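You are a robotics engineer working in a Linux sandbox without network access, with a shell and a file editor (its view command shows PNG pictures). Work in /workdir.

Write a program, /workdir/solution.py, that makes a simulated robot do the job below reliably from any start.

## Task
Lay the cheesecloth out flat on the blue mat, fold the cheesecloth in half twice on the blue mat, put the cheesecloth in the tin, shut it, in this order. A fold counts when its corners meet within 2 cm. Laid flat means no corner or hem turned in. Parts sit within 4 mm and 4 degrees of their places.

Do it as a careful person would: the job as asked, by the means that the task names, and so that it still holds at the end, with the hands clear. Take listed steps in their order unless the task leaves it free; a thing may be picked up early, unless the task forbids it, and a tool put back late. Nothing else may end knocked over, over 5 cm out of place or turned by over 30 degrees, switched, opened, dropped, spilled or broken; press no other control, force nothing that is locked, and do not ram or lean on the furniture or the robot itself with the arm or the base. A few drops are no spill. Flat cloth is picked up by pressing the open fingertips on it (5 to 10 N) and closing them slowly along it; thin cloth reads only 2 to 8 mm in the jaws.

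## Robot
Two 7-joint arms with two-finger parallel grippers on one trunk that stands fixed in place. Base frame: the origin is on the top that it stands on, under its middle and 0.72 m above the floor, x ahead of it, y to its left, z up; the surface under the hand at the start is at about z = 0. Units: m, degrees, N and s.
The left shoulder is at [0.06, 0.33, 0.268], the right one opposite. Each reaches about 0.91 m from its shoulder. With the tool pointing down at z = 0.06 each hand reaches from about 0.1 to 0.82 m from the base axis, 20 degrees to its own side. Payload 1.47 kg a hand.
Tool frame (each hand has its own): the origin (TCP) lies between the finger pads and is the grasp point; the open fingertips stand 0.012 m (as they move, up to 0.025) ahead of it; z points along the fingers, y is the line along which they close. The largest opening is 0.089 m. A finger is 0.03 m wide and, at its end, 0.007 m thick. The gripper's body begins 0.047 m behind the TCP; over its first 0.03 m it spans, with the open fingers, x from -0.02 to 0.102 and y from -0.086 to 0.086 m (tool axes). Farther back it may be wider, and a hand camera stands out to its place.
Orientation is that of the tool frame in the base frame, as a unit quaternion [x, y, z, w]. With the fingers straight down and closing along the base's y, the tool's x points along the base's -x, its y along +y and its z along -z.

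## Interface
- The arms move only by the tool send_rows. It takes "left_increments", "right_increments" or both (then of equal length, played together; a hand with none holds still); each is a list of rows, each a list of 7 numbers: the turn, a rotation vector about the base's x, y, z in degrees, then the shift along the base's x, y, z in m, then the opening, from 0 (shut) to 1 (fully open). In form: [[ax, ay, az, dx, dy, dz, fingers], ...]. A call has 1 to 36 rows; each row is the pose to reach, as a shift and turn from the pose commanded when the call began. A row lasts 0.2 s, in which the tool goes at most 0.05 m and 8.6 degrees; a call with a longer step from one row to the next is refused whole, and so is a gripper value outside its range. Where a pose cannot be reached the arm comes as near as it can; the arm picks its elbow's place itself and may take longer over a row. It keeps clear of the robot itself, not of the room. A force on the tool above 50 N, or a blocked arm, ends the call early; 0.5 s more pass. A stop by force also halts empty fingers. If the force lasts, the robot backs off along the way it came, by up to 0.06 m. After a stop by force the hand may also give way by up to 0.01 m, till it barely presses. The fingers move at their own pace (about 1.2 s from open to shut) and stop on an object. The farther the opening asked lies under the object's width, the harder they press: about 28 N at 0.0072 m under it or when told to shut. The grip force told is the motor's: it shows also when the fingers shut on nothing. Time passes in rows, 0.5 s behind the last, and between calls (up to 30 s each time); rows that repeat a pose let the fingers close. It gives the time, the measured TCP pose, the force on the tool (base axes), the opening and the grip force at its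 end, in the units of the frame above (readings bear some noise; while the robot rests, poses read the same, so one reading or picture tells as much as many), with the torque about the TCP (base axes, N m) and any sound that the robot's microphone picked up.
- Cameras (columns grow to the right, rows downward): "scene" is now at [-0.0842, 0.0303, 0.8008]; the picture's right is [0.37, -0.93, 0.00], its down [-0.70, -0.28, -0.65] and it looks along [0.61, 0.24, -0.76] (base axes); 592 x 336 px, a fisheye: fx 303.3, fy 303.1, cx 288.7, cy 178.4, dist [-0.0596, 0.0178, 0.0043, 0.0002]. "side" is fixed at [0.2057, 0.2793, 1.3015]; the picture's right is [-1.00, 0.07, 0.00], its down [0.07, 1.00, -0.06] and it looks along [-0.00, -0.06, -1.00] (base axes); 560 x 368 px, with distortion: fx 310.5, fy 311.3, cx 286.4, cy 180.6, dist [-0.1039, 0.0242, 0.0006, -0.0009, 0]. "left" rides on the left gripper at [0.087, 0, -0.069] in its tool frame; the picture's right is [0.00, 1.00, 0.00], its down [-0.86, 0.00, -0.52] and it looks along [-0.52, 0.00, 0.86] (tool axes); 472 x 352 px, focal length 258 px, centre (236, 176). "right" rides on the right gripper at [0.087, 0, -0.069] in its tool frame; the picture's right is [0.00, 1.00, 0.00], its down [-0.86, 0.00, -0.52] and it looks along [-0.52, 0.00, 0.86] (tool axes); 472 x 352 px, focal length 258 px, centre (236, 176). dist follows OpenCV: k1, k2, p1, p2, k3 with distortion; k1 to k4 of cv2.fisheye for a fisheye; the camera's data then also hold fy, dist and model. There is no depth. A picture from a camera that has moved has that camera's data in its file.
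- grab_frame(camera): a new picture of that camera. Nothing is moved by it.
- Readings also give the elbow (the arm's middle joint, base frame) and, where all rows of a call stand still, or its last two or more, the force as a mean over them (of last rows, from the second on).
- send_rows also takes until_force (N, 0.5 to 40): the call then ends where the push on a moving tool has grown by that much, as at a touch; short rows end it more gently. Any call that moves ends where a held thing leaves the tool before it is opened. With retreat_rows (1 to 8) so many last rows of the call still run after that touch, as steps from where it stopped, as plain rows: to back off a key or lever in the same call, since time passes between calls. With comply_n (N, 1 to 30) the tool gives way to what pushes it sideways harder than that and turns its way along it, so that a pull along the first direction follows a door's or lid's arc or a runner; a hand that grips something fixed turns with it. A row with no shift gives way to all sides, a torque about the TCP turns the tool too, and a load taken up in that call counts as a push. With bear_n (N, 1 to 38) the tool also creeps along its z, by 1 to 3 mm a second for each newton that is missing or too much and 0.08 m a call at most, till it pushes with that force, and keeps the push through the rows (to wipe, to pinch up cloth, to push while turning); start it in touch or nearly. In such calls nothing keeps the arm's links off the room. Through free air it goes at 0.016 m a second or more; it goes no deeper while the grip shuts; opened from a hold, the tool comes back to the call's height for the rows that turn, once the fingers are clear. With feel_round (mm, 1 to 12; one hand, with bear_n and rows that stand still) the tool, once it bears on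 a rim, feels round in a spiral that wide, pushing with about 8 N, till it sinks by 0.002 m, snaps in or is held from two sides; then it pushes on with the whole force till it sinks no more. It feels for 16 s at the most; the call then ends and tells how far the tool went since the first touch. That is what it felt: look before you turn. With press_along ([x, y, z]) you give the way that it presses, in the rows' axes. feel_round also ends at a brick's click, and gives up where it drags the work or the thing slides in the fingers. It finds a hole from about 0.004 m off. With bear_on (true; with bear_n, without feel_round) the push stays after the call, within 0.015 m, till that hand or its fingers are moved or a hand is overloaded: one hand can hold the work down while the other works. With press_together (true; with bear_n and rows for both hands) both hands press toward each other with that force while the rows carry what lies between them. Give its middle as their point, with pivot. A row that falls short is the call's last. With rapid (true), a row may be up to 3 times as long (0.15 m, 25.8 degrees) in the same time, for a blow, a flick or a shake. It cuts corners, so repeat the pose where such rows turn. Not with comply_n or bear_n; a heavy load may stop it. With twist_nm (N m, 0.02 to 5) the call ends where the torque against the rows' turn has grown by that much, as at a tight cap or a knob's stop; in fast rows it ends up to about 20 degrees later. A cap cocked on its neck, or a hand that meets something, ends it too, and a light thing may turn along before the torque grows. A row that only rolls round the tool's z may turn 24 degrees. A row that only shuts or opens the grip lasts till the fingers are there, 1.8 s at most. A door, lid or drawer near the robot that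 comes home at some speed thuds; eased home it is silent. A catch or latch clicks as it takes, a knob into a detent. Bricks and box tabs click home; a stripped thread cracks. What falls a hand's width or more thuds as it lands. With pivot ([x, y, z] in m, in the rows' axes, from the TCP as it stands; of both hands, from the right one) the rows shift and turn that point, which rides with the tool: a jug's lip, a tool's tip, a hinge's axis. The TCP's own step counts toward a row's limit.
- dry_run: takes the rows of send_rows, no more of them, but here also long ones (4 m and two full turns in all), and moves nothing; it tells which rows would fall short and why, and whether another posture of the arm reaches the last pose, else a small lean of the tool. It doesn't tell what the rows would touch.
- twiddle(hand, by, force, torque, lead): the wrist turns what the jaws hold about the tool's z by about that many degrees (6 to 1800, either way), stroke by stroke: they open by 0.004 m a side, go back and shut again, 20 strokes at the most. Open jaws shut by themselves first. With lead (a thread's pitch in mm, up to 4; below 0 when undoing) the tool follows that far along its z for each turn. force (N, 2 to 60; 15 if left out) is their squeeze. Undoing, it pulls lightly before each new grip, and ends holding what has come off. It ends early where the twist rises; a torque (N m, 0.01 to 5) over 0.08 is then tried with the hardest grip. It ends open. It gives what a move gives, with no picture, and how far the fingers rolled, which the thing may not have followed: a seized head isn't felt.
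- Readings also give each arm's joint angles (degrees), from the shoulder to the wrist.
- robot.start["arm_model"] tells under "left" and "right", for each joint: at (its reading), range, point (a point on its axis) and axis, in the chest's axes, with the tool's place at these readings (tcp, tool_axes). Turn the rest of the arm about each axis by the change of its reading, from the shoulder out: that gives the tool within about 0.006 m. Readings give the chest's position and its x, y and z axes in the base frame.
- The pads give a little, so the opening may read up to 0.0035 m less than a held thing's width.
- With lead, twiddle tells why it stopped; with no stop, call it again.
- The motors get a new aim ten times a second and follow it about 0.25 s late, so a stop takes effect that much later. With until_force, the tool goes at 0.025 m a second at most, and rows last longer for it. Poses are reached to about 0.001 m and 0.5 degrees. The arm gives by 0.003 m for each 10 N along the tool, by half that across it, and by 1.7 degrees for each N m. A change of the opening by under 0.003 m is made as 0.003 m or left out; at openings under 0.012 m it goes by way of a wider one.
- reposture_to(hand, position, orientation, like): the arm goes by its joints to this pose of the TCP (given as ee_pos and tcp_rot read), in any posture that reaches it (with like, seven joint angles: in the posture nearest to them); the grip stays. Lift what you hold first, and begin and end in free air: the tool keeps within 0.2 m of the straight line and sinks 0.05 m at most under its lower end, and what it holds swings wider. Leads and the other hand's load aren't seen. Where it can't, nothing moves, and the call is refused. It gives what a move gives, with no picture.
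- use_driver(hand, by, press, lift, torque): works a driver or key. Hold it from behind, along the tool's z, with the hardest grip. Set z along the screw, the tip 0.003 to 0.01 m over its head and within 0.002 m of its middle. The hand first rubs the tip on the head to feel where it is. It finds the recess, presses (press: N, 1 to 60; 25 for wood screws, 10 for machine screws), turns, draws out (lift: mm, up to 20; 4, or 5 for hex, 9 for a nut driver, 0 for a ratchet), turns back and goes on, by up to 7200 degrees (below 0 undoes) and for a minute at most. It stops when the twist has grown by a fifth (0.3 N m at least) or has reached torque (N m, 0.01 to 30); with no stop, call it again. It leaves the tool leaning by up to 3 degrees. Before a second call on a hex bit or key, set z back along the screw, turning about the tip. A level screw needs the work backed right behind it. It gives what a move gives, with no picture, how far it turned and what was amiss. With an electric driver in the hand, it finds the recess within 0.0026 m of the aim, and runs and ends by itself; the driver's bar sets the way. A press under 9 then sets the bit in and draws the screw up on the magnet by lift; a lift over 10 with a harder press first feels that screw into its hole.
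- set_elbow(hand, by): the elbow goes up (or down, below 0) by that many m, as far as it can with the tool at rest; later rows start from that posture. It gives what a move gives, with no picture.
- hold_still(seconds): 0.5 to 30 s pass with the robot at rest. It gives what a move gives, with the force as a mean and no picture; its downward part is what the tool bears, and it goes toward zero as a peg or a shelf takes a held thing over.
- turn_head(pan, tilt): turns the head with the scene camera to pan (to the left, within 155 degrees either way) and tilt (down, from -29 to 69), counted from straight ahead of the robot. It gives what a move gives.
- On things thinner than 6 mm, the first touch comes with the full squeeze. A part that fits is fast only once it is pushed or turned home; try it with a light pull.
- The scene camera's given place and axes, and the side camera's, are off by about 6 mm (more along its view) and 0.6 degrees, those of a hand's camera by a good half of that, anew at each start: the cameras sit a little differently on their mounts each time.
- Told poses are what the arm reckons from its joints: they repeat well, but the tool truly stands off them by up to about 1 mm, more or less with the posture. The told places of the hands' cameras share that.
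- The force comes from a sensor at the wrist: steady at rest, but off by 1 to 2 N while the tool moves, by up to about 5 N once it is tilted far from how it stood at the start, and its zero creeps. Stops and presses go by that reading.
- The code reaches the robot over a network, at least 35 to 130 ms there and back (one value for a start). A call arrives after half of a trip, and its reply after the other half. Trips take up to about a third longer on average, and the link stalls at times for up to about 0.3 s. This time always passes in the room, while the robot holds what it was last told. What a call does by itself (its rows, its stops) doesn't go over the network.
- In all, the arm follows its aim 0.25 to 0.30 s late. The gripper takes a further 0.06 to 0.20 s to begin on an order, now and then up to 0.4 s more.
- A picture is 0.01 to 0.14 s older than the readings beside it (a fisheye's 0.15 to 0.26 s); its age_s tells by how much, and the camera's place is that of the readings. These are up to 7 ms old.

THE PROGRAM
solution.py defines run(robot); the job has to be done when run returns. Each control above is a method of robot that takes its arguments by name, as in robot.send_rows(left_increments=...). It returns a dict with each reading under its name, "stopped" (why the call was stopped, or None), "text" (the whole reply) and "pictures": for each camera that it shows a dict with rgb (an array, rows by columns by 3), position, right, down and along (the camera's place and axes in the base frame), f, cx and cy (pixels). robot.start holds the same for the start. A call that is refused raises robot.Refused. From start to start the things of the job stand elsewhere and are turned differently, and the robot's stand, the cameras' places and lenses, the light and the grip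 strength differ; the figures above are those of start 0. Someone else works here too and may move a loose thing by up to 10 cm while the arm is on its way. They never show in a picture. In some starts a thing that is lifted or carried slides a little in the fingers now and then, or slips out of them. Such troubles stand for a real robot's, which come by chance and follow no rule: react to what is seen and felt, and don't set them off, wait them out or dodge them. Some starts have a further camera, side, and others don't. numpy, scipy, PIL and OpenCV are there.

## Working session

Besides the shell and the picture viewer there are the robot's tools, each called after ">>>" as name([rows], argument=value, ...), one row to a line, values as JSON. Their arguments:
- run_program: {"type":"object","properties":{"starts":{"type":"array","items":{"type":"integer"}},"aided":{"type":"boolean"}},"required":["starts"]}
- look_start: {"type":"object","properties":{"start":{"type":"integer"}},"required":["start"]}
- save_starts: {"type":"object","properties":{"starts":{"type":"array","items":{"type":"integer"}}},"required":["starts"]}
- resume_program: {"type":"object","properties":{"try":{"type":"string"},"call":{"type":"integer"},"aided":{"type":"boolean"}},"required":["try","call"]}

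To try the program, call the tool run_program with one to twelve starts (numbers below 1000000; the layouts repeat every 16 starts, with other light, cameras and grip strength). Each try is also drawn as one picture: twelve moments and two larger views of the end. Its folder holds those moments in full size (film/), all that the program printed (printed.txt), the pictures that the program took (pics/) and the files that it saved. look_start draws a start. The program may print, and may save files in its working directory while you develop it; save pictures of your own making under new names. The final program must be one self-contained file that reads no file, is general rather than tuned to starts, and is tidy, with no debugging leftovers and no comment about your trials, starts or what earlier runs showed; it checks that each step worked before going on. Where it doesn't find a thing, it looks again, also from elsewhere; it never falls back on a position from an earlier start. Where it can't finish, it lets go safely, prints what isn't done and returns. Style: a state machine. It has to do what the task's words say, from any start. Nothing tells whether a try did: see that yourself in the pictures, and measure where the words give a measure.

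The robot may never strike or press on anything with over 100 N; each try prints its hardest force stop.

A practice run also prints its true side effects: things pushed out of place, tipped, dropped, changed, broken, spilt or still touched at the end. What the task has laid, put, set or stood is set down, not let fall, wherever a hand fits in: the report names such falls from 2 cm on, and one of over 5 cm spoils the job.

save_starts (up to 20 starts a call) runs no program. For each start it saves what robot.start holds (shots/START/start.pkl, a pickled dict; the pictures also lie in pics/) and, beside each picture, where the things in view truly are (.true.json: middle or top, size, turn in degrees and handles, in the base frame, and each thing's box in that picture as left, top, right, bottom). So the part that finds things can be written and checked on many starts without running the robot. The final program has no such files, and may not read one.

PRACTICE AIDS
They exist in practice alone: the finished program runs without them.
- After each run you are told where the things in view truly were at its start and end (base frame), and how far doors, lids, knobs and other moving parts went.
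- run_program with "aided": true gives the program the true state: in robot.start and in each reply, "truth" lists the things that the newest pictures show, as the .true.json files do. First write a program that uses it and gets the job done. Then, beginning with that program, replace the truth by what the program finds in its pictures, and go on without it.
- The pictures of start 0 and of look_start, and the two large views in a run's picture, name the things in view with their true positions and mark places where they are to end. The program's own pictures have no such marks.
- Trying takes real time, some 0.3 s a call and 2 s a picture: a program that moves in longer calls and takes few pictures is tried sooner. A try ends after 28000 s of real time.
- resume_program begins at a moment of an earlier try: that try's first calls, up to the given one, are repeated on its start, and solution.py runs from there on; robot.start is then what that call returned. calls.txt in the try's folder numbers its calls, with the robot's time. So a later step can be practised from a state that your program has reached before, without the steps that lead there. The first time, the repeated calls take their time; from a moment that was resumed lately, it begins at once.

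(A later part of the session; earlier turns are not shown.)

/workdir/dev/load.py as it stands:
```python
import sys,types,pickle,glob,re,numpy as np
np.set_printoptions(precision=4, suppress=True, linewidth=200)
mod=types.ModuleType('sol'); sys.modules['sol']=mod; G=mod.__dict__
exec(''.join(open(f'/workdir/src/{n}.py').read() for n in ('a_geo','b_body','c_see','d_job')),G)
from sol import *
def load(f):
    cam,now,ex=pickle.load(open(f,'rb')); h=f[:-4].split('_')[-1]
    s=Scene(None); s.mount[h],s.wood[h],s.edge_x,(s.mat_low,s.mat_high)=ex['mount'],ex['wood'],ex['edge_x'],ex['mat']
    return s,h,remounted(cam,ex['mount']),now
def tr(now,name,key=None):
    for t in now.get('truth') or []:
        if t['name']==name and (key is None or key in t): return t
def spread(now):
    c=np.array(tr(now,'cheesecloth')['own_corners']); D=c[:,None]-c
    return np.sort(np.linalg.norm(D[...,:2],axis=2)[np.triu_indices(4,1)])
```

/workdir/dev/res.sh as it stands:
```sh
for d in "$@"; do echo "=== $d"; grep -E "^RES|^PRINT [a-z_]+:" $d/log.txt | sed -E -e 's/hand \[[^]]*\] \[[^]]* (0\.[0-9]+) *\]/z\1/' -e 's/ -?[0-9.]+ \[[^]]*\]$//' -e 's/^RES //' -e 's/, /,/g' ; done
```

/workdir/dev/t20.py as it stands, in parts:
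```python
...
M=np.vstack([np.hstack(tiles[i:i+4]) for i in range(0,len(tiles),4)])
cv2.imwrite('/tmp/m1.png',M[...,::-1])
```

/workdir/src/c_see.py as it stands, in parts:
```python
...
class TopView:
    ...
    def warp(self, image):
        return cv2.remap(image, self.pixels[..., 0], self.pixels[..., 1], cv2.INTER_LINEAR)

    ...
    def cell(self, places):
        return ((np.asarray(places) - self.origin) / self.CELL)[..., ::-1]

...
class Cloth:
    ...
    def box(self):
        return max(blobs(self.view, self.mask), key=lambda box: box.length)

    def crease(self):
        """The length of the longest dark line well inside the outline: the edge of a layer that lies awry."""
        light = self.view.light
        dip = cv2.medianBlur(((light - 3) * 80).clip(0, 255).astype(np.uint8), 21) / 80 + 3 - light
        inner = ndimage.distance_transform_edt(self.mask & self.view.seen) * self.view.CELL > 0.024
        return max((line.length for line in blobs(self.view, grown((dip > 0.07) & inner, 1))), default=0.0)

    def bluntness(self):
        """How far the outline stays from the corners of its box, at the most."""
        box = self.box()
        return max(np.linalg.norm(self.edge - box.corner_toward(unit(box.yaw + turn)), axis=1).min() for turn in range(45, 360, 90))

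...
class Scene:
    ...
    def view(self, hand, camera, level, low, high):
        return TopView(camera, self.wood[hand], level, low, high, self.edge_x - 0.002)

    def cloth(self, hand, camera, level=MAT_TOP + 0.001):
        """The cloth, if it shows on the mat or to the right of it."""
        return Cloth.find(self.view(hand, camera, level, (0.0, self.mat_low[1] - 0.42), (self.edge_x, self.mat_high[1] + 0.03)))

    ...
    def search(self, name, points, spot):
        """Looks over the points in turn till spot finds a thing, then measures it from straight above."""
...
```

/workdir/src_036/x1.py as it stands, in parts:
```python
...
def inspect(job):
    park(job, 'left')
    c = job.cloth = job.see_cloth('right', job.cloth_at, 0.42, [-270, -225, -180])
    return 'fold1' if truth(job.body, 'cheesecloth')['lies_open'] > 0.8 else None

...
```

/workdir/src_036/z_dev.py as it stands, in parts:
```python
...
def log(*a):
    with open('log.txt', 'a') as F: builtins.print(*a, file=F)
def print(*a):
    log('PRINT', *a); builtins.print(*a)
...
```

```bash
cd /workdir; sh dev/res.sh runs/037_start{176,178,179,180,183,184,185,189,190} | cut -c1-120
```

```text
=== runs/037_start176
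30
strip z0.01 [[7,15,-2],[8,-276,-6],[-1,-276,-6]] 2D 291 3D 291 g 0.0887 0.0884
rub lr z0.011 [[7,15,-3],[0,-236,-5],[-16,-241,-6]] 2D 257 3D 257 g 0.0035 0.0104
peek z0.01 [[8,16,-1],[-3,-191,43],[-18,-196,42]] 2D 214 3D 218 g 0.0032 0.0104
swept z0.004 [[0,17,0],[-1,21,10],[-7,-1,10]] 2D 23 3D 23 g 0.04 0.0397
press z0.003 [[0,12,0],[0,16,1],[2,3,18]] 2D 16 3D 21 g 0.0447 0.0397
PRINT fold_twice: stopped in row 2 (left hand): the held thing left the tool; the commanded pose is now the measured one
PRINT free_hands: the right hand fell short of [0.33 0.35 0.19]
rub l z0.004 [[-5,3,0],[-8,6,9],[2,8,27]] 2D 10 3D 28 g 0.0041 0.0887
land z0.011 [[1,-21,-3],[-4,-25,8],[6,-23,26]] 2D 25 3D 35 g 0.0032 0.0887
freed z0.004 [[2,-21,2],[11,7,21],[21,-6,24]] 2D 29 3D 35 g 0.0397 0.0887
PRINT stow: a layer was missed
PRINT assess: the cloth does not lie as it should
PRINT take_trailing_corner: reposture_to was refused: it found no way there; nothing moved
PRINT assess: the cloth does not lie as it should
=== runs/037_start178
20
PRINT assess: the cloth does not lie as it should
strip z0.014 [[-13,-279,5],[-2,-298,-9],[-11,0,-10]] 2D 298 3D 298 g 0.0887 0.0887
rub lr z0.014 [[-11,-258,8],[-23,-263,1],[-11,0,-10]] 2D 264 3D 264 g 0.0036 0.0052
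peek z0.014 [[-15,-214,55],[-27,-219,49],[-11,0,-10]] 2D 221 3D 227 g 0.0032 0.0049
swept z0.004 [[-3,-2,1],[-21,15,9],[-12,0,0]] 2D 26 3D 27 g 0.0403 0.0396
press z0.004 [[-6,-7,1],[-7,12,18],[-13,-3,0]] 2D 19 3D 26 g 0.0425 0.0396
PRINT fold_twice: stopped in row 2 (left hand): the held thing left the tool; the commanded pose is now the measured one
PRINT assess: the cloth does not lie as it should
PRINT assess: the cloth does not lie as it should
=== runs/037_start179
30
strip z0.004 [[3,-8,9],[9,-296,8],[5,-298,0]] 2D 298 3D 298 g 0.0888 0.0888
rub lr z0.004 [[2,-8,9],[4,-257,28],[-6,-258,1]] 2D 258 3D 259 g 0.0036 0.0115
peek z0.004 [[2,-8,9],[1,-215,75],[-10,-216,48]] 2D 216 3D 228 g 0.0032 0.0115
swept z0.004 [[6,-2,1],[8,4,2],[4,3,5]] 2D 9 3D 9 g 0.0399 0.0397
press z0.004 [[6,-5,0],[6,-1,3],[2,-3,15]] 2D 8 3D 16 g 0.0428 0.0399
PRINT fold_twice: stopped in row 2 (left hand): the held thing left the tool; the commanded pose is now the measured one
rub l z0.004 [[6,-3,9],[0,2,10],[10,1,33]] 2D 10 3D 34 g 0.0044 0.0888
peek z0.052 [[7,-3,9],[1,2,10],[10,2,33]] 2D 10 3D 35 g 0.004 0.0888
land z0.015 [[6,-2,9],[1,4,11],[12,4,33]] 2D 13 3D 35 g 0.004 0.0888
freed z0.014 [[9,-6,4],[8,1,12],[17,-8,27]] 2D 19 3D 33 g 0.0239 0.0888
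rub l z0.005 [[8,-12,1],[18,9,0],[21,1,12]] 2D 23 3D 24 g 0.0592 0.0888
PRINT stow: stopped in row 3 (left hand): the held thing left the tool; the commanded pose is now the measured one
PRINT assess: the cloth does not lie as it should
=== runs/037_start180
8
strip z0.004 [[6,-1,4],[7,-295,0],[3,-298,0]] 2D 298 3D 298 g 0.0887 0.0887
rub lr z0.004 [[6,0,4],[-3,-259,2],[-8,-260,0]] 2D 260 3D 260 g 0.0059 0.0099
peek z0.004 [[6,0,5],[-6,-213,50],[-11,-214,46]] 2D 215 3D 219 g 0.0047 0.0099
swept z0.004 [[6,1,2],[7,2,9],[6,1,14]] 2D 7 3D 15 g 0.0397 0.04
press z0.004 [[6,1,2],[7,-4,16],[7,-14,19]] 2D 16 3D 25 g 0.04 0.04
folded z0.004 [[6,1,1],[6,-4,16],[7,-11,19]] 2D 13 3D 23 g 0.0397 0.04
rub l z0.005 [[3,-1,1],[10,6,31],[15,-7,30]] 2D 17 3D 34 g 0.0068 0.0887
peek z0.054 [[4,-2,0],[11,6,30],[16,-7,28]] 2D 17 3D 33 g 0.0065 0.0887
land z0.015 [[4,-2,1],[15,7,29],[17,-7,29]] 2D 18 3D 34 g 0.0065 0.0887
freed z0.005 [[3,-4,0],[7,0,29],[9,-13,32]] 2D 16 3D 36 g 0.0245 0.0887
rub l z0.004 [[8,2,1],[15,7,2],[15,4,15]] 2D 17 3D 22 g 0.0549 0.0887
smoothed z0.005 [[8,3,0],[14,5,14],[15,-3,19]] 2D 15 3D 24 g 0.0533 0.0887
=== runs/037_start183
8
strip z0.004 [[12,-3,1],[13,-299,2],[7,-298,0]] 2D 299 3D 299 g 0.0888 0.0888
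rub lr z0.004 [[11,-3,1],[-2,-260,4],[-13,-264,0]] 2D 264 3D 264 g 0.0036 0.0112
peek z0.004 [[11,-3,1],[-5,-216,52],[-16,-219,49]] 2D 220 3D 225 g 0.0036 0.0108
swept z0.004 [[12,-3,0],[11,3,5],[13,-13,5]] 2D 18 3D 19 g 0.04 0.04
press z0.004 [[12,-2,0],[11,1,9],[14,-14,2]] 2D 20 3D 20 g 0.0404 0.04
folded z0.004 [[11,-3,1],[11,-1,13],[10,-16,12]] 2D 19 3D 22 g 0.04 0.0404
rub l z0.005 [[6,-6,-1],[13,-4,21],[15,-3,37]] 2D 15 3D 40 g 0.0048 0.0888
peek z0.053 [[5,-6,-1],[12,-4,22],[15,-2,38]] 2D 15 3D 41 g 0.0044 0.0888
land z0.016 [[7,-6,-1],[16,-1,20],[19,2,36]] 2D 19 3D 41 g 0.0044 0.0888
freed z0.022 [[5,-2,-10],[14,-1,18],[16,-10,21]] 2D 19 3D 34 g 0.0237 0.0888
rub l z0.004 [[10,-2,1],[12,8,1],[15,-7,10]] 2D 17 3D 19 g 0.0532 0.0888
smoothed z0.005 [[9,-2,0],[12,7,4],[14,-9,13]] 2D 17 3D 21 g 0.0516 0.0888
=== runs/037_start184
20
strip z0.004 [[6,-5,0],[6,-300,2],[2,-299,0]] 2D 300 3D 300 g 0.0889 0.0889
rub lr z0.004 [[7,-4,0],[-7,-261,5],[-18,-264,0]] 2D 265 3D 265 g 0.004 0.0044
peek z0.004 [[6,-4,0],[-11,-217,53],[-22,-220,47]] 2D 221 3D 226 g 0.0035 0.0044
swept z0.004 [[6,-4,1],[7,-1,5],[3,-6,6]] 2D 7 3D 9 g 0.04 0.04
press z0.004 [[6,-3,0],[8,0,3],[3,-8,8]] 2D 9 3D 12 g 0.0425 0.04
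folded z0.004 [[7,-3,1],[7,0,6],[2,-10,14]] 2D 11 3D 17 g 0.0405 0.0405
rub l z0.005 [[8,-5,1],[6,1,12],[9,4,34]] 2D 10 3D 35 g 0.0048 0.0889
peek z0.053 [[8,-5,0],[6,1,12],[10,5,34]] 2D 11 3D 36 g 0.0044 0.0889
land z0.016 [[7,-5,0],[6,2,12],[12,7,33]] 2D 14 3D 36 g 0.0044 0.0889
freed z0.021 [[13,-1,-10],[12,6,7],[14,-6,25]] 2D 15 3D 35 g 0.0235 0.0889
rub l z0.005 [[7,5,0],[9,9,2],[8,-1,16]] 2D 13 3D 18 g 0.0572 0.0889
PRINT stow: stopped in row 3 (left hand): the held thing left the tool; the commanded pose is now the measured one
strip z0.009 [[-6,0,0],[-6,297,-5],[-1,290,4]] 2D 297 3D 297 g 0.0889 0.0889
rub lr z0.03 [[-13,-1,-14],[-2,262,-26],[4,255,-17]] 2D 263 3D 264 g 0.0035 0.0048
peek z0.078 [[-13,-2,-14],[2,217,-74],[8,210,-65]] 2D 220 3D 229 g 0.0029 0.0044
swept z0.006 [[-8,2,1],[-10,-6,-2],[-4,-8,-1]] 2D 12 3D 12 g 0.0405 0.0396
press z0.006 [[-6,1,1],[-9,-5,-2],[-3,-7,-2]] 2D 10 3D 10 g 0.0431 0.0396
PRINT fold_twice: stopped in row 2 (left hand): the held thing left the tool; the commanded pose is now the measured one
=== runs/037_start185
30
strip z0.004 [[6,1,7],[9,-296,6],[4,-297,0]] 2D 298 3D 298 g 0.0883 0.0888
rub lr z0.004 [[7,0,7],[1,-260,25],[-15,-262,0]] 2D 263 3D 263 g 0.0036 0.0036
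peek z0.004 [[7,0,7],[-2,-215,73],[-18,-217,48]] 2D 218 3D 227 g 0.0036 0.0032
swept z0.004 [[8,0,1],[9,7,2],[-1,13,11]] 2D 16 3D 19 g 0.04 0.0396
press z0.004 [[6,0,2],[6,1,5],[-4,-2,22]] 2D 10 3D 22 g 0.0433 0.0396
PRINT fold_twice: stopped in row 2 (left hand): the held thing left the tool; the commanded pose is now the measured one
PRINT free_hands: the right hand fell short of [0.33 0.35 0.19]
PRINT assess: the right hand fell short of [0.33 0.35 0.24]
rub l z0.005 [[7,-3,4],[4,0,4],[-3,16,47]] 2D 21 3D 50 g 0.0052 0.0888
peek z0.054 [[6,-3,4],[3,0,4],[-3,17,47]] 2D 22 3D 50 g 0.0048 0.0888
land z0.015 [[6,-3,4],[4,0,4],[3,21,46]] 2D 24 3D 51 g 0.0043 0.0888
freed z0.005 [[2,-1,14],[-3,3,15],[-4,16,45]] 2D 18 3D 48 g 0.0239 0.0888
rub l z0.005 [[4,2,1],[8,10,0],[2,9,23]] 2D 13 3D 25 g 0.0556 0.0888
smoothed z0.005 [[4,2,1],[8,10,0],[3,8,23]] 2D 13 3D 25 g 0.0519 0.0888
=== runs/037_start189
8
strip z0.004 [[7,1,1],[9,-294,7],[5,-298,0]] 2D 299 3D 299 g 0.0886 0.0889
rub lr z0.004 [[7,0,1],[0,-259,27],[-20,-264,0]] 2D 265 3D 265 g 0.0046 0.0105
peek z0.004 [[7,0,1],[-5,-214,75],[-24,-218,48]] 2D 220 3D 227 g 0.0035 0.0101
swept z0.004 [[6,0,1],[5,2,3],[-26,-10,24]] 2D 34 3D 41 g 0.0403 0.0403
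press z0.003 [[7,0,1],[7,2,2],[-26,-10,26]] 2D 35 3D 43 g 0.0413 0.0403
folded z0.004 [[7,0,1],[7,2,2],[-23,-2,15]] 2D 30 3D 33 g 0.0403 0.0403
PRINT assess: the cloth does not lie as it should
PRINT take_trailing_corner: the hands would come too near each other
PRINT take_trailing_corner: the hands would come too near each other
PRINT take_trailing_corner: the hands would come too near each other
PRINT take_trailing_corner: stopped in row 1 (left hand): the held thing left the tool; the commanded pose is now the me
=== runs/037_start190
20
strip z0.004 [[2,-2,2],[5,-297,4],[-1,-298,0]] 2D 298 3D 298 g 0.0887 0.0887
rub lr z0.004 [[3,-3,2],[-8,-261,29],[-19,-261,0]] 2D 262 3D 263 g 0.0036 0.0036
peek z0.004 [[3,-3,2],[-10,-217,75],[-21,-217,46]] 2D 218 3D 230 g 0.0032 0.0036
swept z0.004 [[2,-1,1],[8,4,2],[-13,11,16]] 2D 22 3D 26 g 0.0405 0.0405
press z0.004 [[2,-1,1],[7,2,3],[-11,2,20]] 2D 18 3D 25 g 0.042 0.0405
PRINT fold_twice: stopped in row 2 (left hand): the held thing left the tool; the commanded pose is now the measured one
PRINT free_hands: the right hand fell short of [0.33 0.3  0.19]
PRINT assess: the cloth does not lie as it should
PRINT take_trailing_corner: the hands would come too near each other
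PRINT take_heap: the heap was missed
PRINT assess: the cloth does not lie as it should
```

```bash
cd /workdir/dev; cat > t22.py <<'EOF'
from load import *
import cv2
kind=sys.argv[1]; tiles=[]
for f in sorted(sum((glob.glob(f'/workdir/runs/{g}/p*_assess_*.pkl') for g in sys.argv[2:]),[])):
    s,h,cam,now=load(f); c=s.cloth(h,cam); T=tr(now,'cheesecloth')
    if c is None or T is None: continue
    b=c.box(); o=T['lies_open']
    if not {'flat':o>0.6,'bad':0.6<o<0.975,'strip':0.44<o<0.6,'packet':b.length<0.2 and c.area>0.8*b.length*b.width}[kind]: continue
    R=0.1 if kind=='packet' else 0.19
    key=(f.split('/')[3],str(T['own_corners']))
    if tiles and key==last: continue
    last=key
    v=s.view(h,cam,0.005,b.middle-R,b.middle+R)
    im=cv2.resize(v.warp(cam['rgb'])[::-1,::-1],(320,320)); k=320/(2000*R)
    for i,p in enumerate(T['own_corners']):
        q=v.cell(np.array(p[:2]))*k; cv2.circle(im,(319-int(q[0]),319-int(q[1])),2,(255,0,0),-1)
    cv2.putText(im,f"{f[14:31]} {o} {spread(now)[-1]*1e3:.0f} c{c.crease()*1e3:.0f} b{c.bluntness()*1e3:.0f}",(2,315),0,0.42,(255,0,0),1)
    tiles.append(im)
print(len(tiles)); tiles=tiles[-20:]
while len(tiles)%5: tiles.append(np.zeros_like(tiles[0]))
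cv2.imwrite('/tmp/m1.png',np.vstack([np.hstack(tiles[i:i+5]) for i in range(0,len(tiles),5)])[...,::-1])
EOF
python3 t22.py packet '037_*'; cp /tmp/m1.png /tmp/m2.png; python3 t22.py bad '03[0457]_*'
```

```text
13
10
```

View /tmp/m2.png

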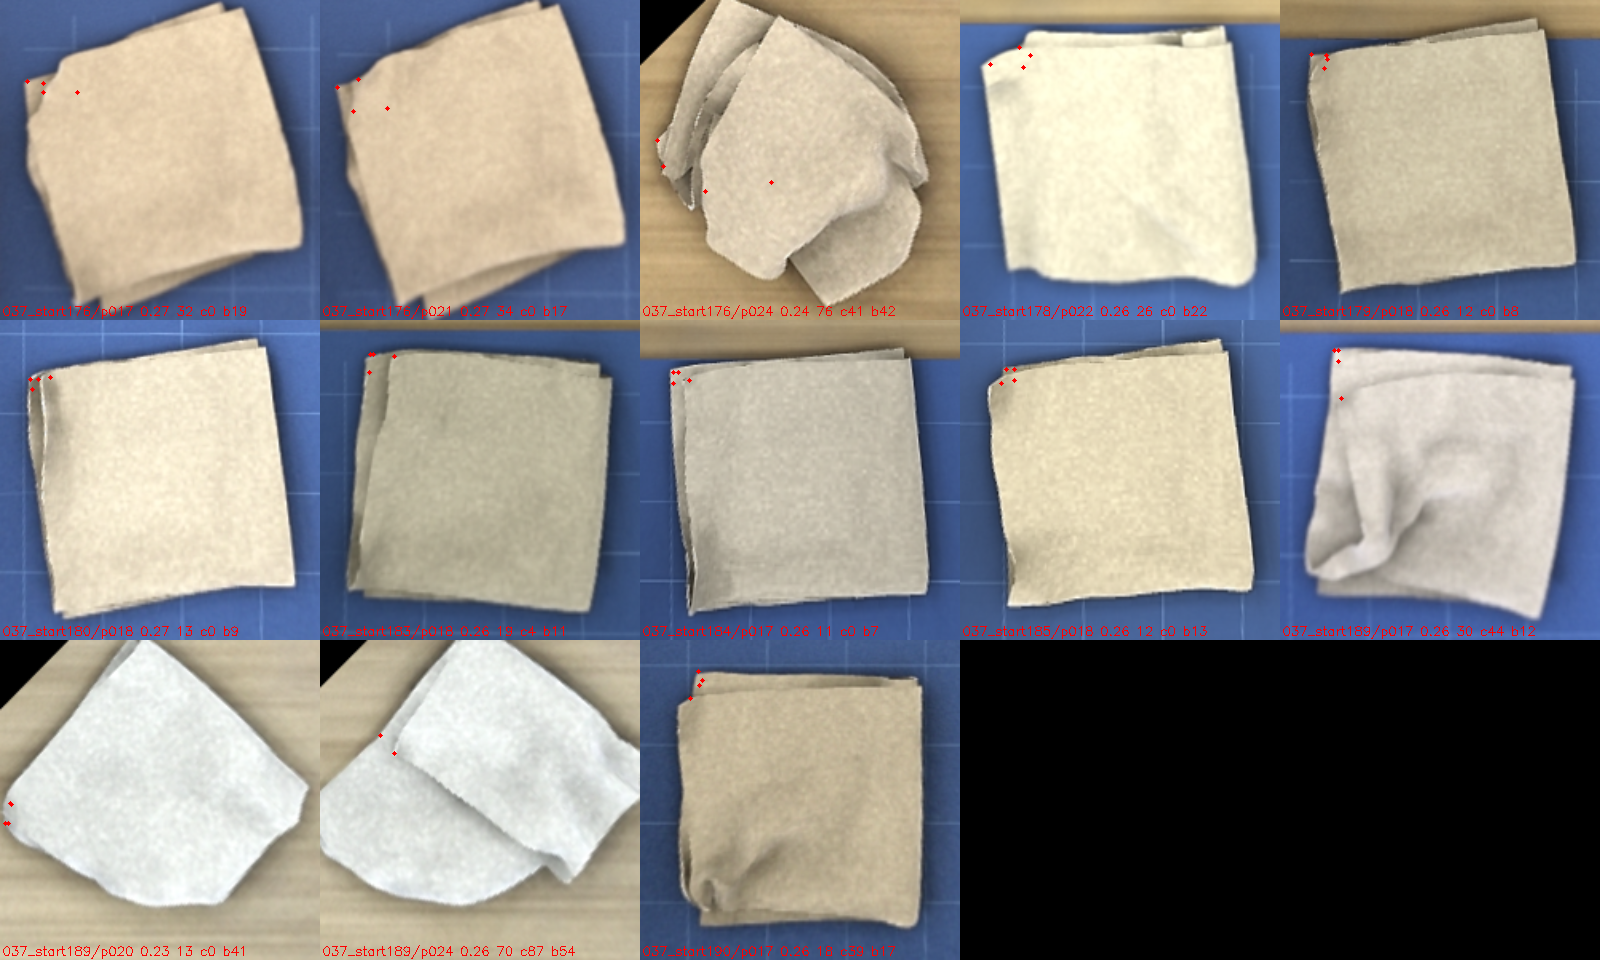

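View /tmp/m1.png

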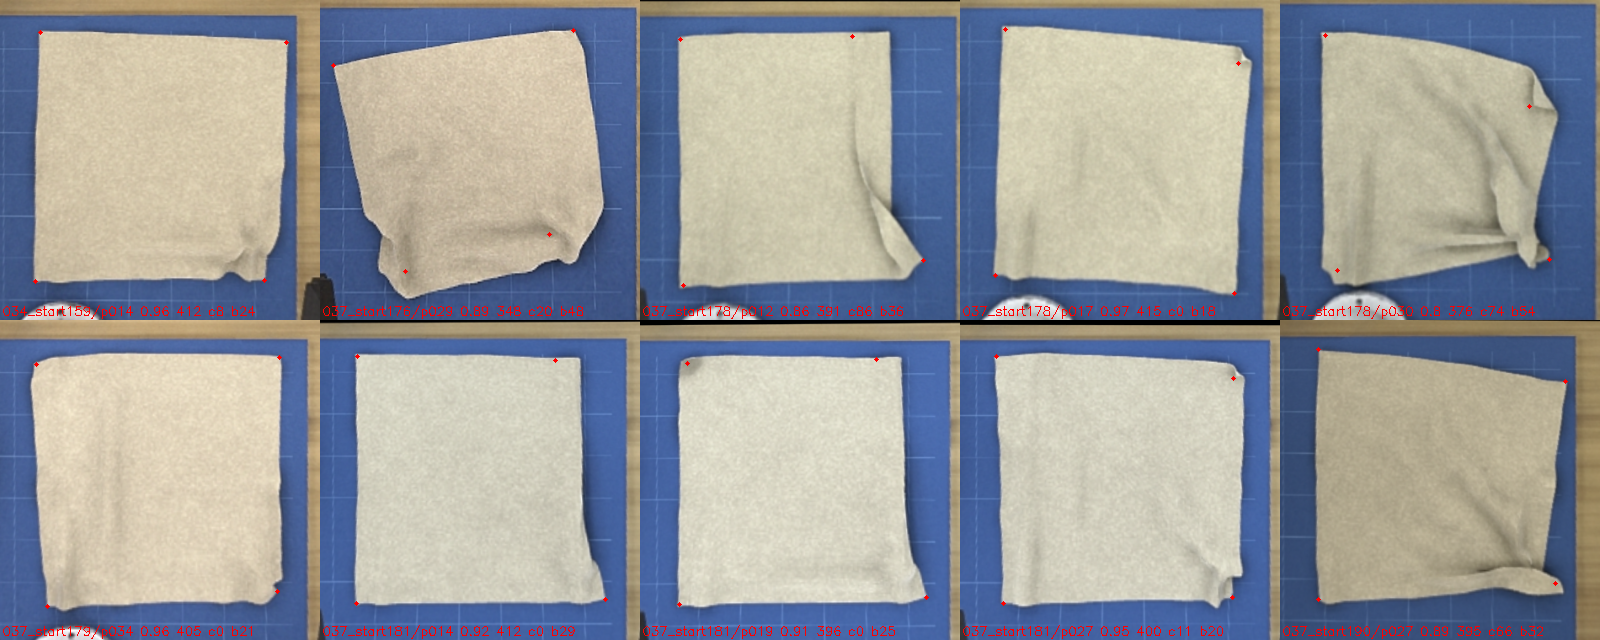

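```bash
cd /workdir; for n in 1 2 3 4 5 6 7 8 9 10 11; do echo "#### x$n"; grep -vE "^\s*$" src/x$n.py | grep -E "def |#|\"\"\"|MODE|VAR|N %|N //" | cut -c1-170 | head -14; done; for s in src_011 src_018 src_020 src_029; do echo "#### $s"; grep -A1 -E "def (fold_twice|stow|fold_once|smooth|tidy|repair)" $s/d_job.py | cut -c1-200; done
```

```text
#### x1
def park(job, hand):
def inspect(job):
def arc(b, hand, S, E, yaw, ts, zs):
def fold1(job):
def fold2(job):
def run(robot):
#### x2
def park(job, hand):
def finish(job, end, y, span, yaws, way):
def inspect(job):
def square(job):
def fold1(job):
def tests(job):
def run(robot):
#### x3
def park(job, hand):
def scoop(job, hand, edge, inward, take, clear, thick, force=7):
def ends(job):
def fold2(job):
def body_pose(b, place, yaw, lean):
def stow(job):
def run(robot):
#### x4
def setup(job):
#### x5
def scoop(self, hand, edge, inward, take, layers):
def fold_twice(self):
def setup(job):
#### x6
def setup(job): pass
def cycle(job, take, tilt, into_tin):
    def at(offset, z): return {'left': body.eased('left', [*(middle + way * offset), z], here.yaw + wrap(heading(way) - heading(along)), spare=0.4)}
def _run(robot):
#### x7
def setup(job):
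#### x8
def setup(job): pass
def own(tag, pic=True):
def _run(robot):
    def at(place, z, pitch=-12, turn=0.0):
    def go(*pts, **k):
#### x9
def setup(job): pass
def own(tag, pic=False):
def _run(robot):
    take, tilt = [(0.04, 3.5), (0.05, 3), (0.06, 2.6)][RUN % 3]
    def at(place, z, left_pitch, right_pitch, opening=0):
#### x10
def _run(robot):
    yaw = wrap(box.yaw, 90); V = RUN % 3
    def put(here, out, diagonal, drop, end):
        def raised(back, z): return {'left': body.eased('left', [*(here.tips[:2] - out * back), z], here.yaw)}
        def over_tin(offset, z): return {'left': body.eased('left', [*(tin.middle + diagonal * offset), z], here.yaw + wrap(heading(diagonal) - heading(out)), spare=0.4)}
#### x11
def setup(job):
    def recover():
def fold_twice(self):
    fast = N % 2; log('RES fold2 fast', fast); own('strip')
    def at(place, z, left_pitch, right_pitch, opening=0.0):
def stow(self):
    take = (0.03, 0.04, 0.035)[N % 3]; pitch = 25; log('RES stow', take)
    def over_tin(offset, z):
#### src_011
#### src_018
    def smooth(self):
        """Strokes outward the corner that lies farthest from where a flat cloth would have it."""
--
    def fold_once(self):
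        """Lifts the cloth by its middle line, so that both halves hang together, and lays them down one on the other."""
--
    def fold_twice(self):
        """Turns the strip's right end over onto its left end."""
--
    def stow(self):
        """Takes the packet by its open left edge, so that no layer can shift, and lays it down in the tin."""
#### src_020
    def fold_once(self):
        """Lifts the cloth by its middle line, so that both halves hang together, and lays them down one on the other."""
--
    def fold_twice(self):
        """Turns the strip's right end over onto its left end: the right hand takes its near corner, the left its far one.
--
    def stow(self):
        """Takes the packet by its four loose corners, so that none can shift, and lays it down along the tin's diagonal."""
#### src_029
    def fold_once(self):
        """Lifts the cloth by its middle line, so that both halves hang together, and lays them down one on the other."""
--
    def fold_twice(self):
        """Lifts the strip by its right end, lays half of it down again toward the left, and brings the held end back
--
    def stow(self):
        """Takes the packet by its four loose corners, so that none can shift, and lays it down along the tin's diagonal."""
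```

```bash
cd /workdir; ls runs | sed -E 's/_start.*//' | uniq -c | tr '\n' ' '; for r in 012 016 017 019 021 022 023 024 025 026 027 028 031 032 033; do ls -d runs/${r}_* 2>/dev/null | tr '\n' ' '; echo; done; ls runs/037_start180 | head -50; cat runs/037_start180/p010*.pkl 2>/dev/null | wc -c; cd dev; python3 - <<'EOF'
from load import *
s,h,cam,now=load(sorted(glob.glob('/workdir/runs/037_start180/p*_assess_left.pkl'))[-1]); print(tr(now,'cheesecloth'))
EOF
```

```text
      1 002       8 003       1 004      12 005       6 006       6 007       6 008       6 009       6 010       6 011       1 012       6 013       6 014       6 015      12 018       1 019       6 020       6 021       1 022       1 023       1 024       1 025       1 026       1 027       1 028       1 029       6 030       1 031       1 032       1 033      12 034      12 035       1 036      12 037 runs/012_start0 


runs/019_start113 
runs/021_start114 runs/021_start116 runs/021_start118 runs/021_start119 runs/021_start125 runs/021_start126 
runs/022_start116 
runs/023_start116 
runs/024_start116 
runs/025_start116 
runs/026_start116 
runs/027_start116 
runs/028_start116 
runs/031_start148 
runs/032_start148 
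runs/033_start148 
calls.txt
film
film.png
log.txt
moves.txt
p001_survey_right.pkl
p002_survey_right.pkl
p003_survey_right.pkl
p004_survey_right.pkl
p005_survey_left.pkl
p006_survey_left.pkl
p007_survey_left.pkl
p008_survey_left.pkl
p009_assess_right.pkl
p010_take_trailing_corner_left.pkl
p011_take_trailing_corner_left.pkl
p012_take_side_corner_left.pkl
p013_assess_right.pkl
p014_assess_left.pkl
p015_fold_twice_left.pkl
p016_fold_twice_left.pkl
p017_fold_twice_left.pkl
p018_assess_left.pkl
p019_stow_left.pkl
p020_stow_left.pkl
p021_stow_left.pkl
p022_stow_left.pkl
p023_smoothed_left.pkl
p024_check_stowed_left.pkl
p025_check_stowed_left.pkl
p026_take_lid_left.pkl
p027_take_lid_left.pkl
p028_take_lid_left.pkl
p029_check_shut_left.pkl
pics
printed.txt
solution.py
501179
{'name': 'cheesecloth', 'centre': [0.39, 0.316, 0.007], 'corners': [[0.304, 0.372, 0.013], [0.325, 0.232, 0.015], [0.473, 0.254, 0.01], [0.449, 0.395, 0.005]], 'top_z': 0.023, 'own_corners': [[0.443, 0.394, 0.004], [0.449, 0.395, 0.005], [0.449, 0.39, 0.02], [0.45, 0.383, 0.023]], 'lies_open': 0.27}
```

```bash
cd /workdir; cat src/x1.py | sed -n 1,67p | cut -c1-200; echo ------; sed -n '/def tests/,$p' src/x2.py | cut -c1-200; sed -n '/def smooth/,/def fold_once/p' src_018/d_job.py; for d in runs/01[2-5]_*; do echo $d; grep -iE "test|pinch|grip" $d/log.txt 2>/dev/null | tail -4 | cut -c1-160; done | head -60
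```

```text
def park(job, hand):
    b = job.body
    b.go(hand, Pose.tips_at([0.38, 0.55, 0.2], -150) if hand == 'left' else Pose.tips_at([0.40, -0.22, 0.2], -200))

def inspect(job):
    park(job, 'left')
    c = job.cloth = job.see_cloth('right', job.cloth_at, 0.42, [-270, -225, -180])
    return 'fold1' if truth(job.body, 'cheesecloth')['lies_open'] > 0.8 else None

def arc(b, hand, S, E, yaw, ts, zs):
    return [b.eased(hand, [*(S + (E - S) * t), z], yaw) for t, z in zip(ts, zs)]

def fold1(job):
    b = job.body; c = job.cloth
    FL, FR = c.corner_toward(unit(45)), c.corner_toward(unit(-45))
    spots = {'left': job.corner_spot(FL, 0, -90), 'right': job.corner_spot(FR, 1, -270)}
    job.pinch(spots)
    here = {h: b.pose(h) for h in HANDS}
    d = max(0.02, 0.25 - c.corner_toward(unit(135)).tip[0])
    job.carry({h: b.eased(h, here[h].tips + [d - 0.02, 0, 0.015], here[h].yaw) for h in HANDS}, speed=0.12)
    job.carry({h: b.eased(h, here[h].tips + [d - 0.06, 0, 0.045], here[h].yaw) for h in HANDS}, {h: b.eased(h, here[h].tips + [d - 0.125, 0, 0.058], here[h].yaw) for h in HANDS}, speed=0.12, wait=1)
    job.dev('mid', 'left'); job.dev('mid', 'right')
    o = own(b)[:, :2]; near = o[np.argsort(o[:, 0])[:2]]; near = dict(zip(HANDS, near[np.argsort(-near[:, 1])]))
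    w = direction(near['left'] - near['right']); u = np.array([w[1], -w[0]])
    span = length(here['left'].tips - here['right'].tips); mid = (near['left'] + near['right']) / 2 + u * TAIL
    E = {h: mid + s * w * span / 2 for h, s in zip(HANDS, (1, -1))}
    b.move({h: arc(b, h, b.pose(h).tips[:2], E[h], here[h].yaw, (0.6, 1, 1), (0.055, 0.022, 0.011)) for h in HANDS}, speed=0.1)
    job.dev('land', 'left')
    job.let_go(HANDS)
    job.dev('freed', 'left')
    job.cloth_at = mid + u * 0.03
    park(job, 'right')
    job.cloth = job.see_cloth('left', job.cloth_at, 0.36, [-180, -135, -90])
    return 'fold2'

def fold2(job):
    b = job.body; c = job.cloth
    NL, FL, NR, FR = (c.corner_toward(unit(a)).tip for a in (135, 45, -135, -45))
    L, R = (NL + FL) / 2, (NR + FR) / 2; u = direction(R - L)
    inset = [PINCH_AT, 0.016][start_no() % 2]
    job.pinch({'left': (L + u * inset, u, -180)})
    job.dev('lift', 'left')
    here = b.pose('left')
    b.move({'left': arc(b, 'left', here.tips[:2], R - u * (inset + 0.02), here.yaw, (0.2, 0.5), (0.065, 0.085))}, speed=0.1)
    job.dev('mid', 'left')
    o = own(b)[:, :2]; R = R + u * 0; R = R + u * (o[np.argsort(o[:, 1])[:2]].mean(0) - R) @ np.outer(u, u) * 0 + u * ((o[np.argsort(o[:, 1])[:2]].mean(0) - R) @ u)
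    b.move({'left': arc(b, 'left', b.pose('left').tips[:2], R - u * (inset + 0.02), here.yaw, (0.6, 1, 1), (0.06, 0.03, 0.015))}, speed=0.1)
    job.dev('land', 'left')
    job.let_go(['left'])
    job.cloth = job.see_cloth('left', R - u * 0.07, 0.3, [-180, -135, -90])
    return None

def run(robot):
    job = Job(robot); b = job.body
    mat = np.array(truth(b, 'blue mat')['top'][:2])
    job.mat_low, job.mat_high = mat - [0.19, 0.2], mat + [0.19, 0.2]; job.edge_x = mat[0] + 0.22; b.elbow_limit = mat[0] - 0.39
    job.cloth_at = np.array(truth(b, 'cheesecloth')['centre'][:2])
    b.call('turn_head', pan=15, tilt=55)
    state = 'draw_out'
    try:
        while state:
            STATE[0] = state
            state = globals()[state](job) if state in globals() else getattr(job, state)()
    except Exception:
        log(traceback.format_exc()); print(traceback.format_exc()[-300:])
    print(STATE, round(time.time() - T0))
------
def tests(job):
    b = job.body; c = job.cloth
    NL, FL, NR, FR = (c.corner_toward(unit(a)).tip for a in (135, 45, -135, -45))
    w = direction(NL + FL - NR - FR); u = np.array([w[1], -w[0]]); mid = (NL + FL + NR + FR) / 4
    last = 'left'
    for dx, dy, force, opening, lean, tilt, anchor in job.tests:
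      try:
        h = 'left' if dy > 0 else 'right'
        if h != last: park(job, last)
        last = h
        p = mid + u * dx + w * dy
        pose = Pose.tips_at([*p, MAT_TOP + 0.006 + 0.015 * math.sin(math.radians(abs(lean)))], heading(u) - 180, u * lean - w * tilt)
        b.go(h, pose.moved(0.05 * UP), opening); b.move({h: pose}, speed=0.12)
        shift = -w * anchor * opening * JAW / 2
        job.rub([h], opening, 0.0, force, {h: shift})
        down = b.pose(h)
        b.move({h: down.moved(0.05 * UP)})
        log('TEST', dx, dy, force, opening, lean, tilt, anchor, 'gap', b.gap(h), 'z', down.tips[2])
        print(dx, dy, force, opening, lean, tilt, anchor, 'gap', b.gap(h))
        job.dev('test', h)
        b.move({h: down.moved(0.003 * UP)}, speed=0.1)
        job.rub([h], 0.0, opening, min(force, 7), {h: -shift})
        b.move({h: b.pose(h).moved(0.06 * UP)})
        job.dev('undone', h)
      except Setback as e: print(e)
    if start_no() == 1:
        park(job, 'right'); b.go('left', Pose.tips_at([0.33, 0.33, 0.12], -180))
        here = b.pose('left')
        for yaw in (-180, -90):
          for x in (0.18, 0.16, 0.14):
            for lean in (0, 15, 30, 45):
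                p = Pose.tips_at([x, 0.32, 0.02], yaw, (-lean, 0))
                r = b.call('dry_run', left_increments=[[*(p.rot * here.rot.inv()).as_rotvec(degrees=True).tolist(), *(p.pos - here.pos).tolist(), 0.5]])
                post = b.model['left'].upright(p)
                log('DRY', yaw, x, lean, post[0].round(0), post[1], r['text'][:300].replace('\n', ' '))
    return None

def run(robot):
    job = Job(robot); b = job.body
    job.hem, job.release, job.tests = {
        0: (1, 'iron', [(0, 0.15 - 0.015, 7, 0.45, 0, 4, 1), (0, -0.08, 10, 0.45, 0, 0, 0), (0, 0, 20, 0.45, 0, 0, 0)]),
        2: (1, 'back', [(0, 0.15 - 0.015, 7, 0.45, 0, 8, 1), (0, -0.08, 10, 0.45, 15, 0, 0), (0, 0, 30, 0.45, 0, 0, 0)]),
        3: (1, 'air', [(0, 0.15 - 0.008, 7, 0.3, 0, 6, 1), (0, -0.08, 3, 0.45, 0, 0, 0), (-0.06, 0, 7, 0.45, 0, 0, 0)]),
        4: (0, 'iron', [(0, 0.15 - 0.02, 7, 0.6, 0, 3, 1), (0, -0.08, 20, 0.45, 20, 0, 0), (0, 0, 7, 0.9, 0, 0, 0)]),
        13: (0, 'back', [(0, 0.15 - 0.015, 15, 0.45, 0, 4, 1), (0.065, -0.08, 7, 0.45, -10, 0, 0), (0, 0, 10, 0.7, 0, 0, 0)]),
        1: (1, 'iron', [(0, 0.15 - 0.015, 7, 0.45, 0, 4, 0), (0, -0.08, 15, 0.45, 0, 0, 0), (0, 0, 15, 0.7, 10, 0, 0)])}[start_no()]
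    mat = np.array(truth(b, 'blue mat')['top'][:2])
    job.mat_low, job.mat_high = mat - [0.19, 0.2], mat + [0.19, 0.2]; job.edge_x = mat[0] + 0.22; b.elbow_limit = mat[0] - 0.39
    job.cloth_at = np.array(truth(b, 'cheesecloth')['centre'][:2])
    b.call('turn_head', pan=15, tilt=55)
    state = 'draw_out'
    try:
        while state:
            STATE[0] = state
            state = globals()[state](job) if state in globals() else getattr(job, state)()
    except Exception:
        log(traceback.format_exc()); print(traceback.format_exc()[-300:])
    print(STATE, round(time.time() - T0))
    def smooth(self):
        """Strokes outward the corner that lies farthest from where a flat cloth would have it."""
        body, tips = self.body, self.square_tips()
        along = direction(tips[3] - tips[2])
        middle = (tips[2] + tips[3]) / 2 + np.array([-along[1], along[0]]) * CLOTH_SIDE / 2
        outs = np.array([unit(heading(along) - 90 + turn) for turn in (135, -135, -45, 45)])
        lacks = middle + outs * CLOTH_SIDE / math.sqrt(2) - tips
        worst = int(np.argmax((lacks * outs).sum(1) - (np.linalg.norm(tips - SHOULDER['left'], axis=1) < 0.13)))
        hand = 'left' if worst in (0, 3) else 'right'
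        place = tips[worst] - outs[worst] * 0.016
        self.smoothings += 1
        body.park(OTHER[hand])
        pose = self.fingers.pinch_pose(hand, Spot(place, direction(lacks[worst]), -180, 0))
        body.hover({hand: pose}, 0.0)
        body.move({hand: pose.moved(0.003 * UP)}, speed=0.1)
        self.fingers.rub({hand: lacks[worst] * 1.2}, 0.0, 0.0, 3)
        body.withdraw([hand])
        return self.assess

    # ---- folding

    def fold_once(self):
runs/012_start0
runs/013_start1
     pinch {'right': 0.0026}
     pinch {'left': 0.0029}
     pinch {'left': 0.0032}
runs/013_start2
runs/013_start3
runs/013_start4
runs/013_start5
runs/013_start6
     pinch {'right': 0.0028}
     pinch {'left': 0.0028}
     pinch {'left': 0.0024}
runs/014_start1
     pinch {'right': 0.0032}
     pinch {'left': 0.0032}
     pinch {'left': 0.0006}
     pinch {'left': 0.0035}
runs/014_start2
     pinch {'right': 0.0031}
     pinch {'left': 0.0028}
     pinch {'left': 0.0037}
     pinch {'left': 0.0028, 'right': 0.0028}
runs/014_start3
     pinch {'right': 0.0029}
     pinch {'left': 0.0029}
     pinch {'left': 0.0035}
     pinch {'left': 0.0023, 'right': 0.0029}
runs/014_start4
     pinch {'left': 0.0024, 'right': 0.0027}
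     pinch {'right': 0.0088}
     pinch {'left': 0.0027}
     pinch {'left': 0.0041}
runs/014_start5
     pinch {'left': 0.0024}
     pinch {'right': 0.0029}
     pinch {'left': 0.0029}
     pinch {'left': 0.0036}
runs/014_start6
     pinch {'left': 0.0028, 'right': 0.0028}
     pinch {'right': 0.0032}
     pinch {'left': 0.0024}
     pinch {'left': 0.004}
runs/015_start2
TEST 2 (0.021, 7, 10, 1) gap 0.0019 z 0.0073 corners in [-0.009 -0.006] up [0.019 0.005]
TEST 2 (0.025, 15, 0, 1) gap 0.0019 z 0.0046 corners in [ 0.026 -0.006] up [0.084 0.004]
TEST 2 (0.021, 15, 4, 1) gap 0.0031 z 0.0044 corners in [0.016 0.034] up [0.05  0.058]
TEST 4 (0.03, 10, 7, 1) gap 0.0037 z 0.0064 corners in [0.032 0.037] up [0.078 0.088]
runs/015_start3
TEST 2 (0.03, 15, 3, 1) gap 0.0029 z 0.0043 corners in [0.009 0.009] up [0.053 0.051]
TEST 2 (0.021, 15, 4, 1) gap 0.0023 z 0.0046 corners in [0.003 0.004] up [0.038 0.032]
TEST 2 (0.04, 10, 3, 1) gap 0.0052 z 0.0043 corners in [0.024 0.036] up [0.049 0.067]
TEST 4 (0.035, 10, 6, 1) gap 0.0075 z 0.0056 corners in [0.01 0.02] up [0.032 0.05 ]
runs/015_start4
TEST 2 (0.03, 7, 4, 1) gap 0.0027 z 0.0047 corners in [0.019 0.021] up [0.063 0.051]
TEST 2 (0.03, 15, 3, 1) gap 0.0031 z 0.0046 corners in [0.015 0.018] up [0.062 0.055]
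TEST 2 (0.03, 10, 4, 0.5) gap 0.0075 z 0.0046 corners in [0.013 0.014] up [0.05  0.056]
TEST 4 (0.04, 10, 5, 1) gap 0.0041 z 0.0057 corners in [0.041 0.06 ] up [0.063 0.064]
runs/015_start5
     pinch {'left': 0.0031, 'right': 0.0029}
```

```bash
cd /workdir/dev; cat > t23.py <<'EOF'
from load import *
for d in sorted(glob.glob('/workdir/runs/03[457]_*')):
    L=open(d+'/log.txt').read().split('\n'); M=[l for l in open(d+'/moves.txt') if 'fold_once' in l]
    i=[k for k,l in enumerate(L) if '== fold_once' in l]
    if not i: continue
    i=i[0]; ow=lambda l: np.array(eval(re.search(r'own (\[\[.*\]\])',l).group(1)))
    try:
        a=ow([l for l in L[:i] if 'assess own [' in l][-1]); k=[k for k in range(i,len(L)) if 'assess own [' in L[k]][0]; b=ow(L[k]); box=re.search(r'x (0\.\d+)',L[k+1]).group(1)
    except Exception as e: continue
    P=lambda l: np.array([[float(x) for x in m.split()] for m in re.findall(r'\| [lr] \[([^]]*)\]',l)])
    p=P([l for l in M if 'rub<pinch' in l][0]); e=P([l for l in M if 'carry<fold_once' in l][2])
    near=np.argsort(a[:,0])[:2]; near=near[np.argsort(-a[near,1])]; far=np.argsort(a[:,0])[2:]; far=far[np.argsort(-a[far,1])]
    r=lambda v:(v*1e3).round().astype(int)
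    print(d[14:], 'far len',r(a[far,0]-p[:,0]),'near len',r(p[:,0]-a[near,0]),'| laid far',r(b[far,0]-e[:,0]),'near',r(b[near,0]-e[:,0]),'z far',r(b[far,2]),'near',r(b[near,2]),'dy',r(b[far,1]-b[near,1]),box)
EOF
python3 t23.py
```

```text
034_start150 far len [145 145] near len [150 148] | laid far [133 134] near [125 128] z far [5 5] near [4 4] dy [-1  0] 0.1587
034_start151 far len [144 144] near len [149 149] | laid far [128 130] near [126 130] z far [7 7] near [4 4] dy [-1  2] 0.1549
034_start152 far len [145 146] near len [148 149] | laid far [-163 -236] near [-222 -242] z far [27  4] near [28  6] dy [  2 -10] 0.1261
034_start153 far len [144 144] near len [150 148] | laid far [130 134] near [124 129] z far [5 8] near [4 4] dy [-3  0] 0.1590
034_start154 far len [143 142] near len [152 144] | laid far [132 131] near [124 124] z far [ 4 13] near [4 4] dy [1 4] 0.1587
034_start155 far len [143 144] near len [146 149] | laid far [128 132] near [126 128] z far [5 8] near [4 4] dy [-4  1] 0.1570
034_start157 far len [143 142] near len [154 152] | laid far [130 133] near [127 126] z far [5 6] near [4 4] dy [-2  2] 0.1530
034_start158 far len [142 144] near len [152 150] | laid far [132 134] near [129 129] z far [5 8] near [4 4] dy [-3  1] 0.1547
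034_start159 far len [146 143] near len [150 140] | laid far [132 132] near [130 124] z far [ 9 11] near [4 4] dy [-1 -3] 0.1567
034_start162 far len [146 145] near len [151 147] | laid far [129 128] near [124 128] z far [7 8] near [4 4] dy [-4  1] 0.1561
034_start163 far len [147 146] near len [149 146] | laid far [132 134] near [124 125] z far [5 6] near [4 4] dy [-3 -2] 0.1570
035_start164 far len [144 146] near len [152 149] | laid far [131 132] near [125 130] z far [5 6] near [4 4] dy [-3 -1] 0.1578
035_start165 far len [144 144] near len [151 149] | laid far [131 133] near [126 127] z far [5 6] near [4 4] dy [-1  0] 0.1580
035_start166 far len [142 145] near len [148 148] | laid far [128 132] near [129 126] z far [6 4] near [4 4] dy [0 6] 0.1577
035_start167 far len [144 144] near len [149 152] | laid far [126 133] near [124 131] z far [5 6] near [4 4] dy [-5  2] 0.1584
035_start168 far len [145 142] near len [150 149] | laid far [132 129] near [126 124] z far [ 6 15] near [4 4] dy [1 1] 0.1584
035_start169 far len [144 145] near len [149 148] | laid far [132 133] near [126 127] z far [8 5] near [4 4] dy [ 1 -1] 0.1560
035_start170 far len [143 144] near len [149 149] | laid far [130 133] near [127 128] z far [8 4] near [4 4] dy [-1  2] 0.1578
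035_start173 far len [144 144] near len [148 149] | laid far [130 134] near [118 126] z far [5 7] near [4 4] dy [-5 -1] 0.1550
035_start174 far len [144 145] near len [152 151] | laid far [132 134] near [128 126] z far [4 5] near [4 4] dy [-2  1] 0.1598
037_start176 far len [142 142] near len [152 150] | laid far [132 133] near [125 124] z far [8 4] near [10  4] dy [15  0] 0.1604
037_start178 far len [139 124] near len [153 149] | laid far [130 117] near [119 128] z far [14 19] near [4 5] dy [ 0 19] 0.1580
037_start179 far len [137 142] near len [150 150] | laid far [126 132] near [123 128] z far [13 12] near [4 4] dy [-8  2] 0.1570
037_start180 far len [140 142] near len [151 150] | laid far [131 131] near [125 127] z far [8 4] near [4 4] dy [-1  3] 0.1580
037_start183 far len [140 141] near len [155 151] | laid far [132 134] near [120 128] z far [5 6] near [4 4] dy [-3 -1] 0.1590
037_start184 far len [140 142] near len [151 149] | laid far [132 132] near [126 128] z far [4 6] near [4 4] dy [-5 -1] 0.1575
037_start185 far len [140 141] near len [152 151] | laid far [131 133] near [125 128] z far [11 10] near [4 4] dy [1 1] 0.1570
037_start189 far len [140 140] near len [153 153] | laid far [131 133] near [124 129] z far [ 5 11] near [4 4] dy [1 4] 0.1551
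037_start190 far len [144 144] near len [151 150] | laid far [132 134] near [130 128] z far [6 8] near [4 4] dy [-2  1] 0.1577
```

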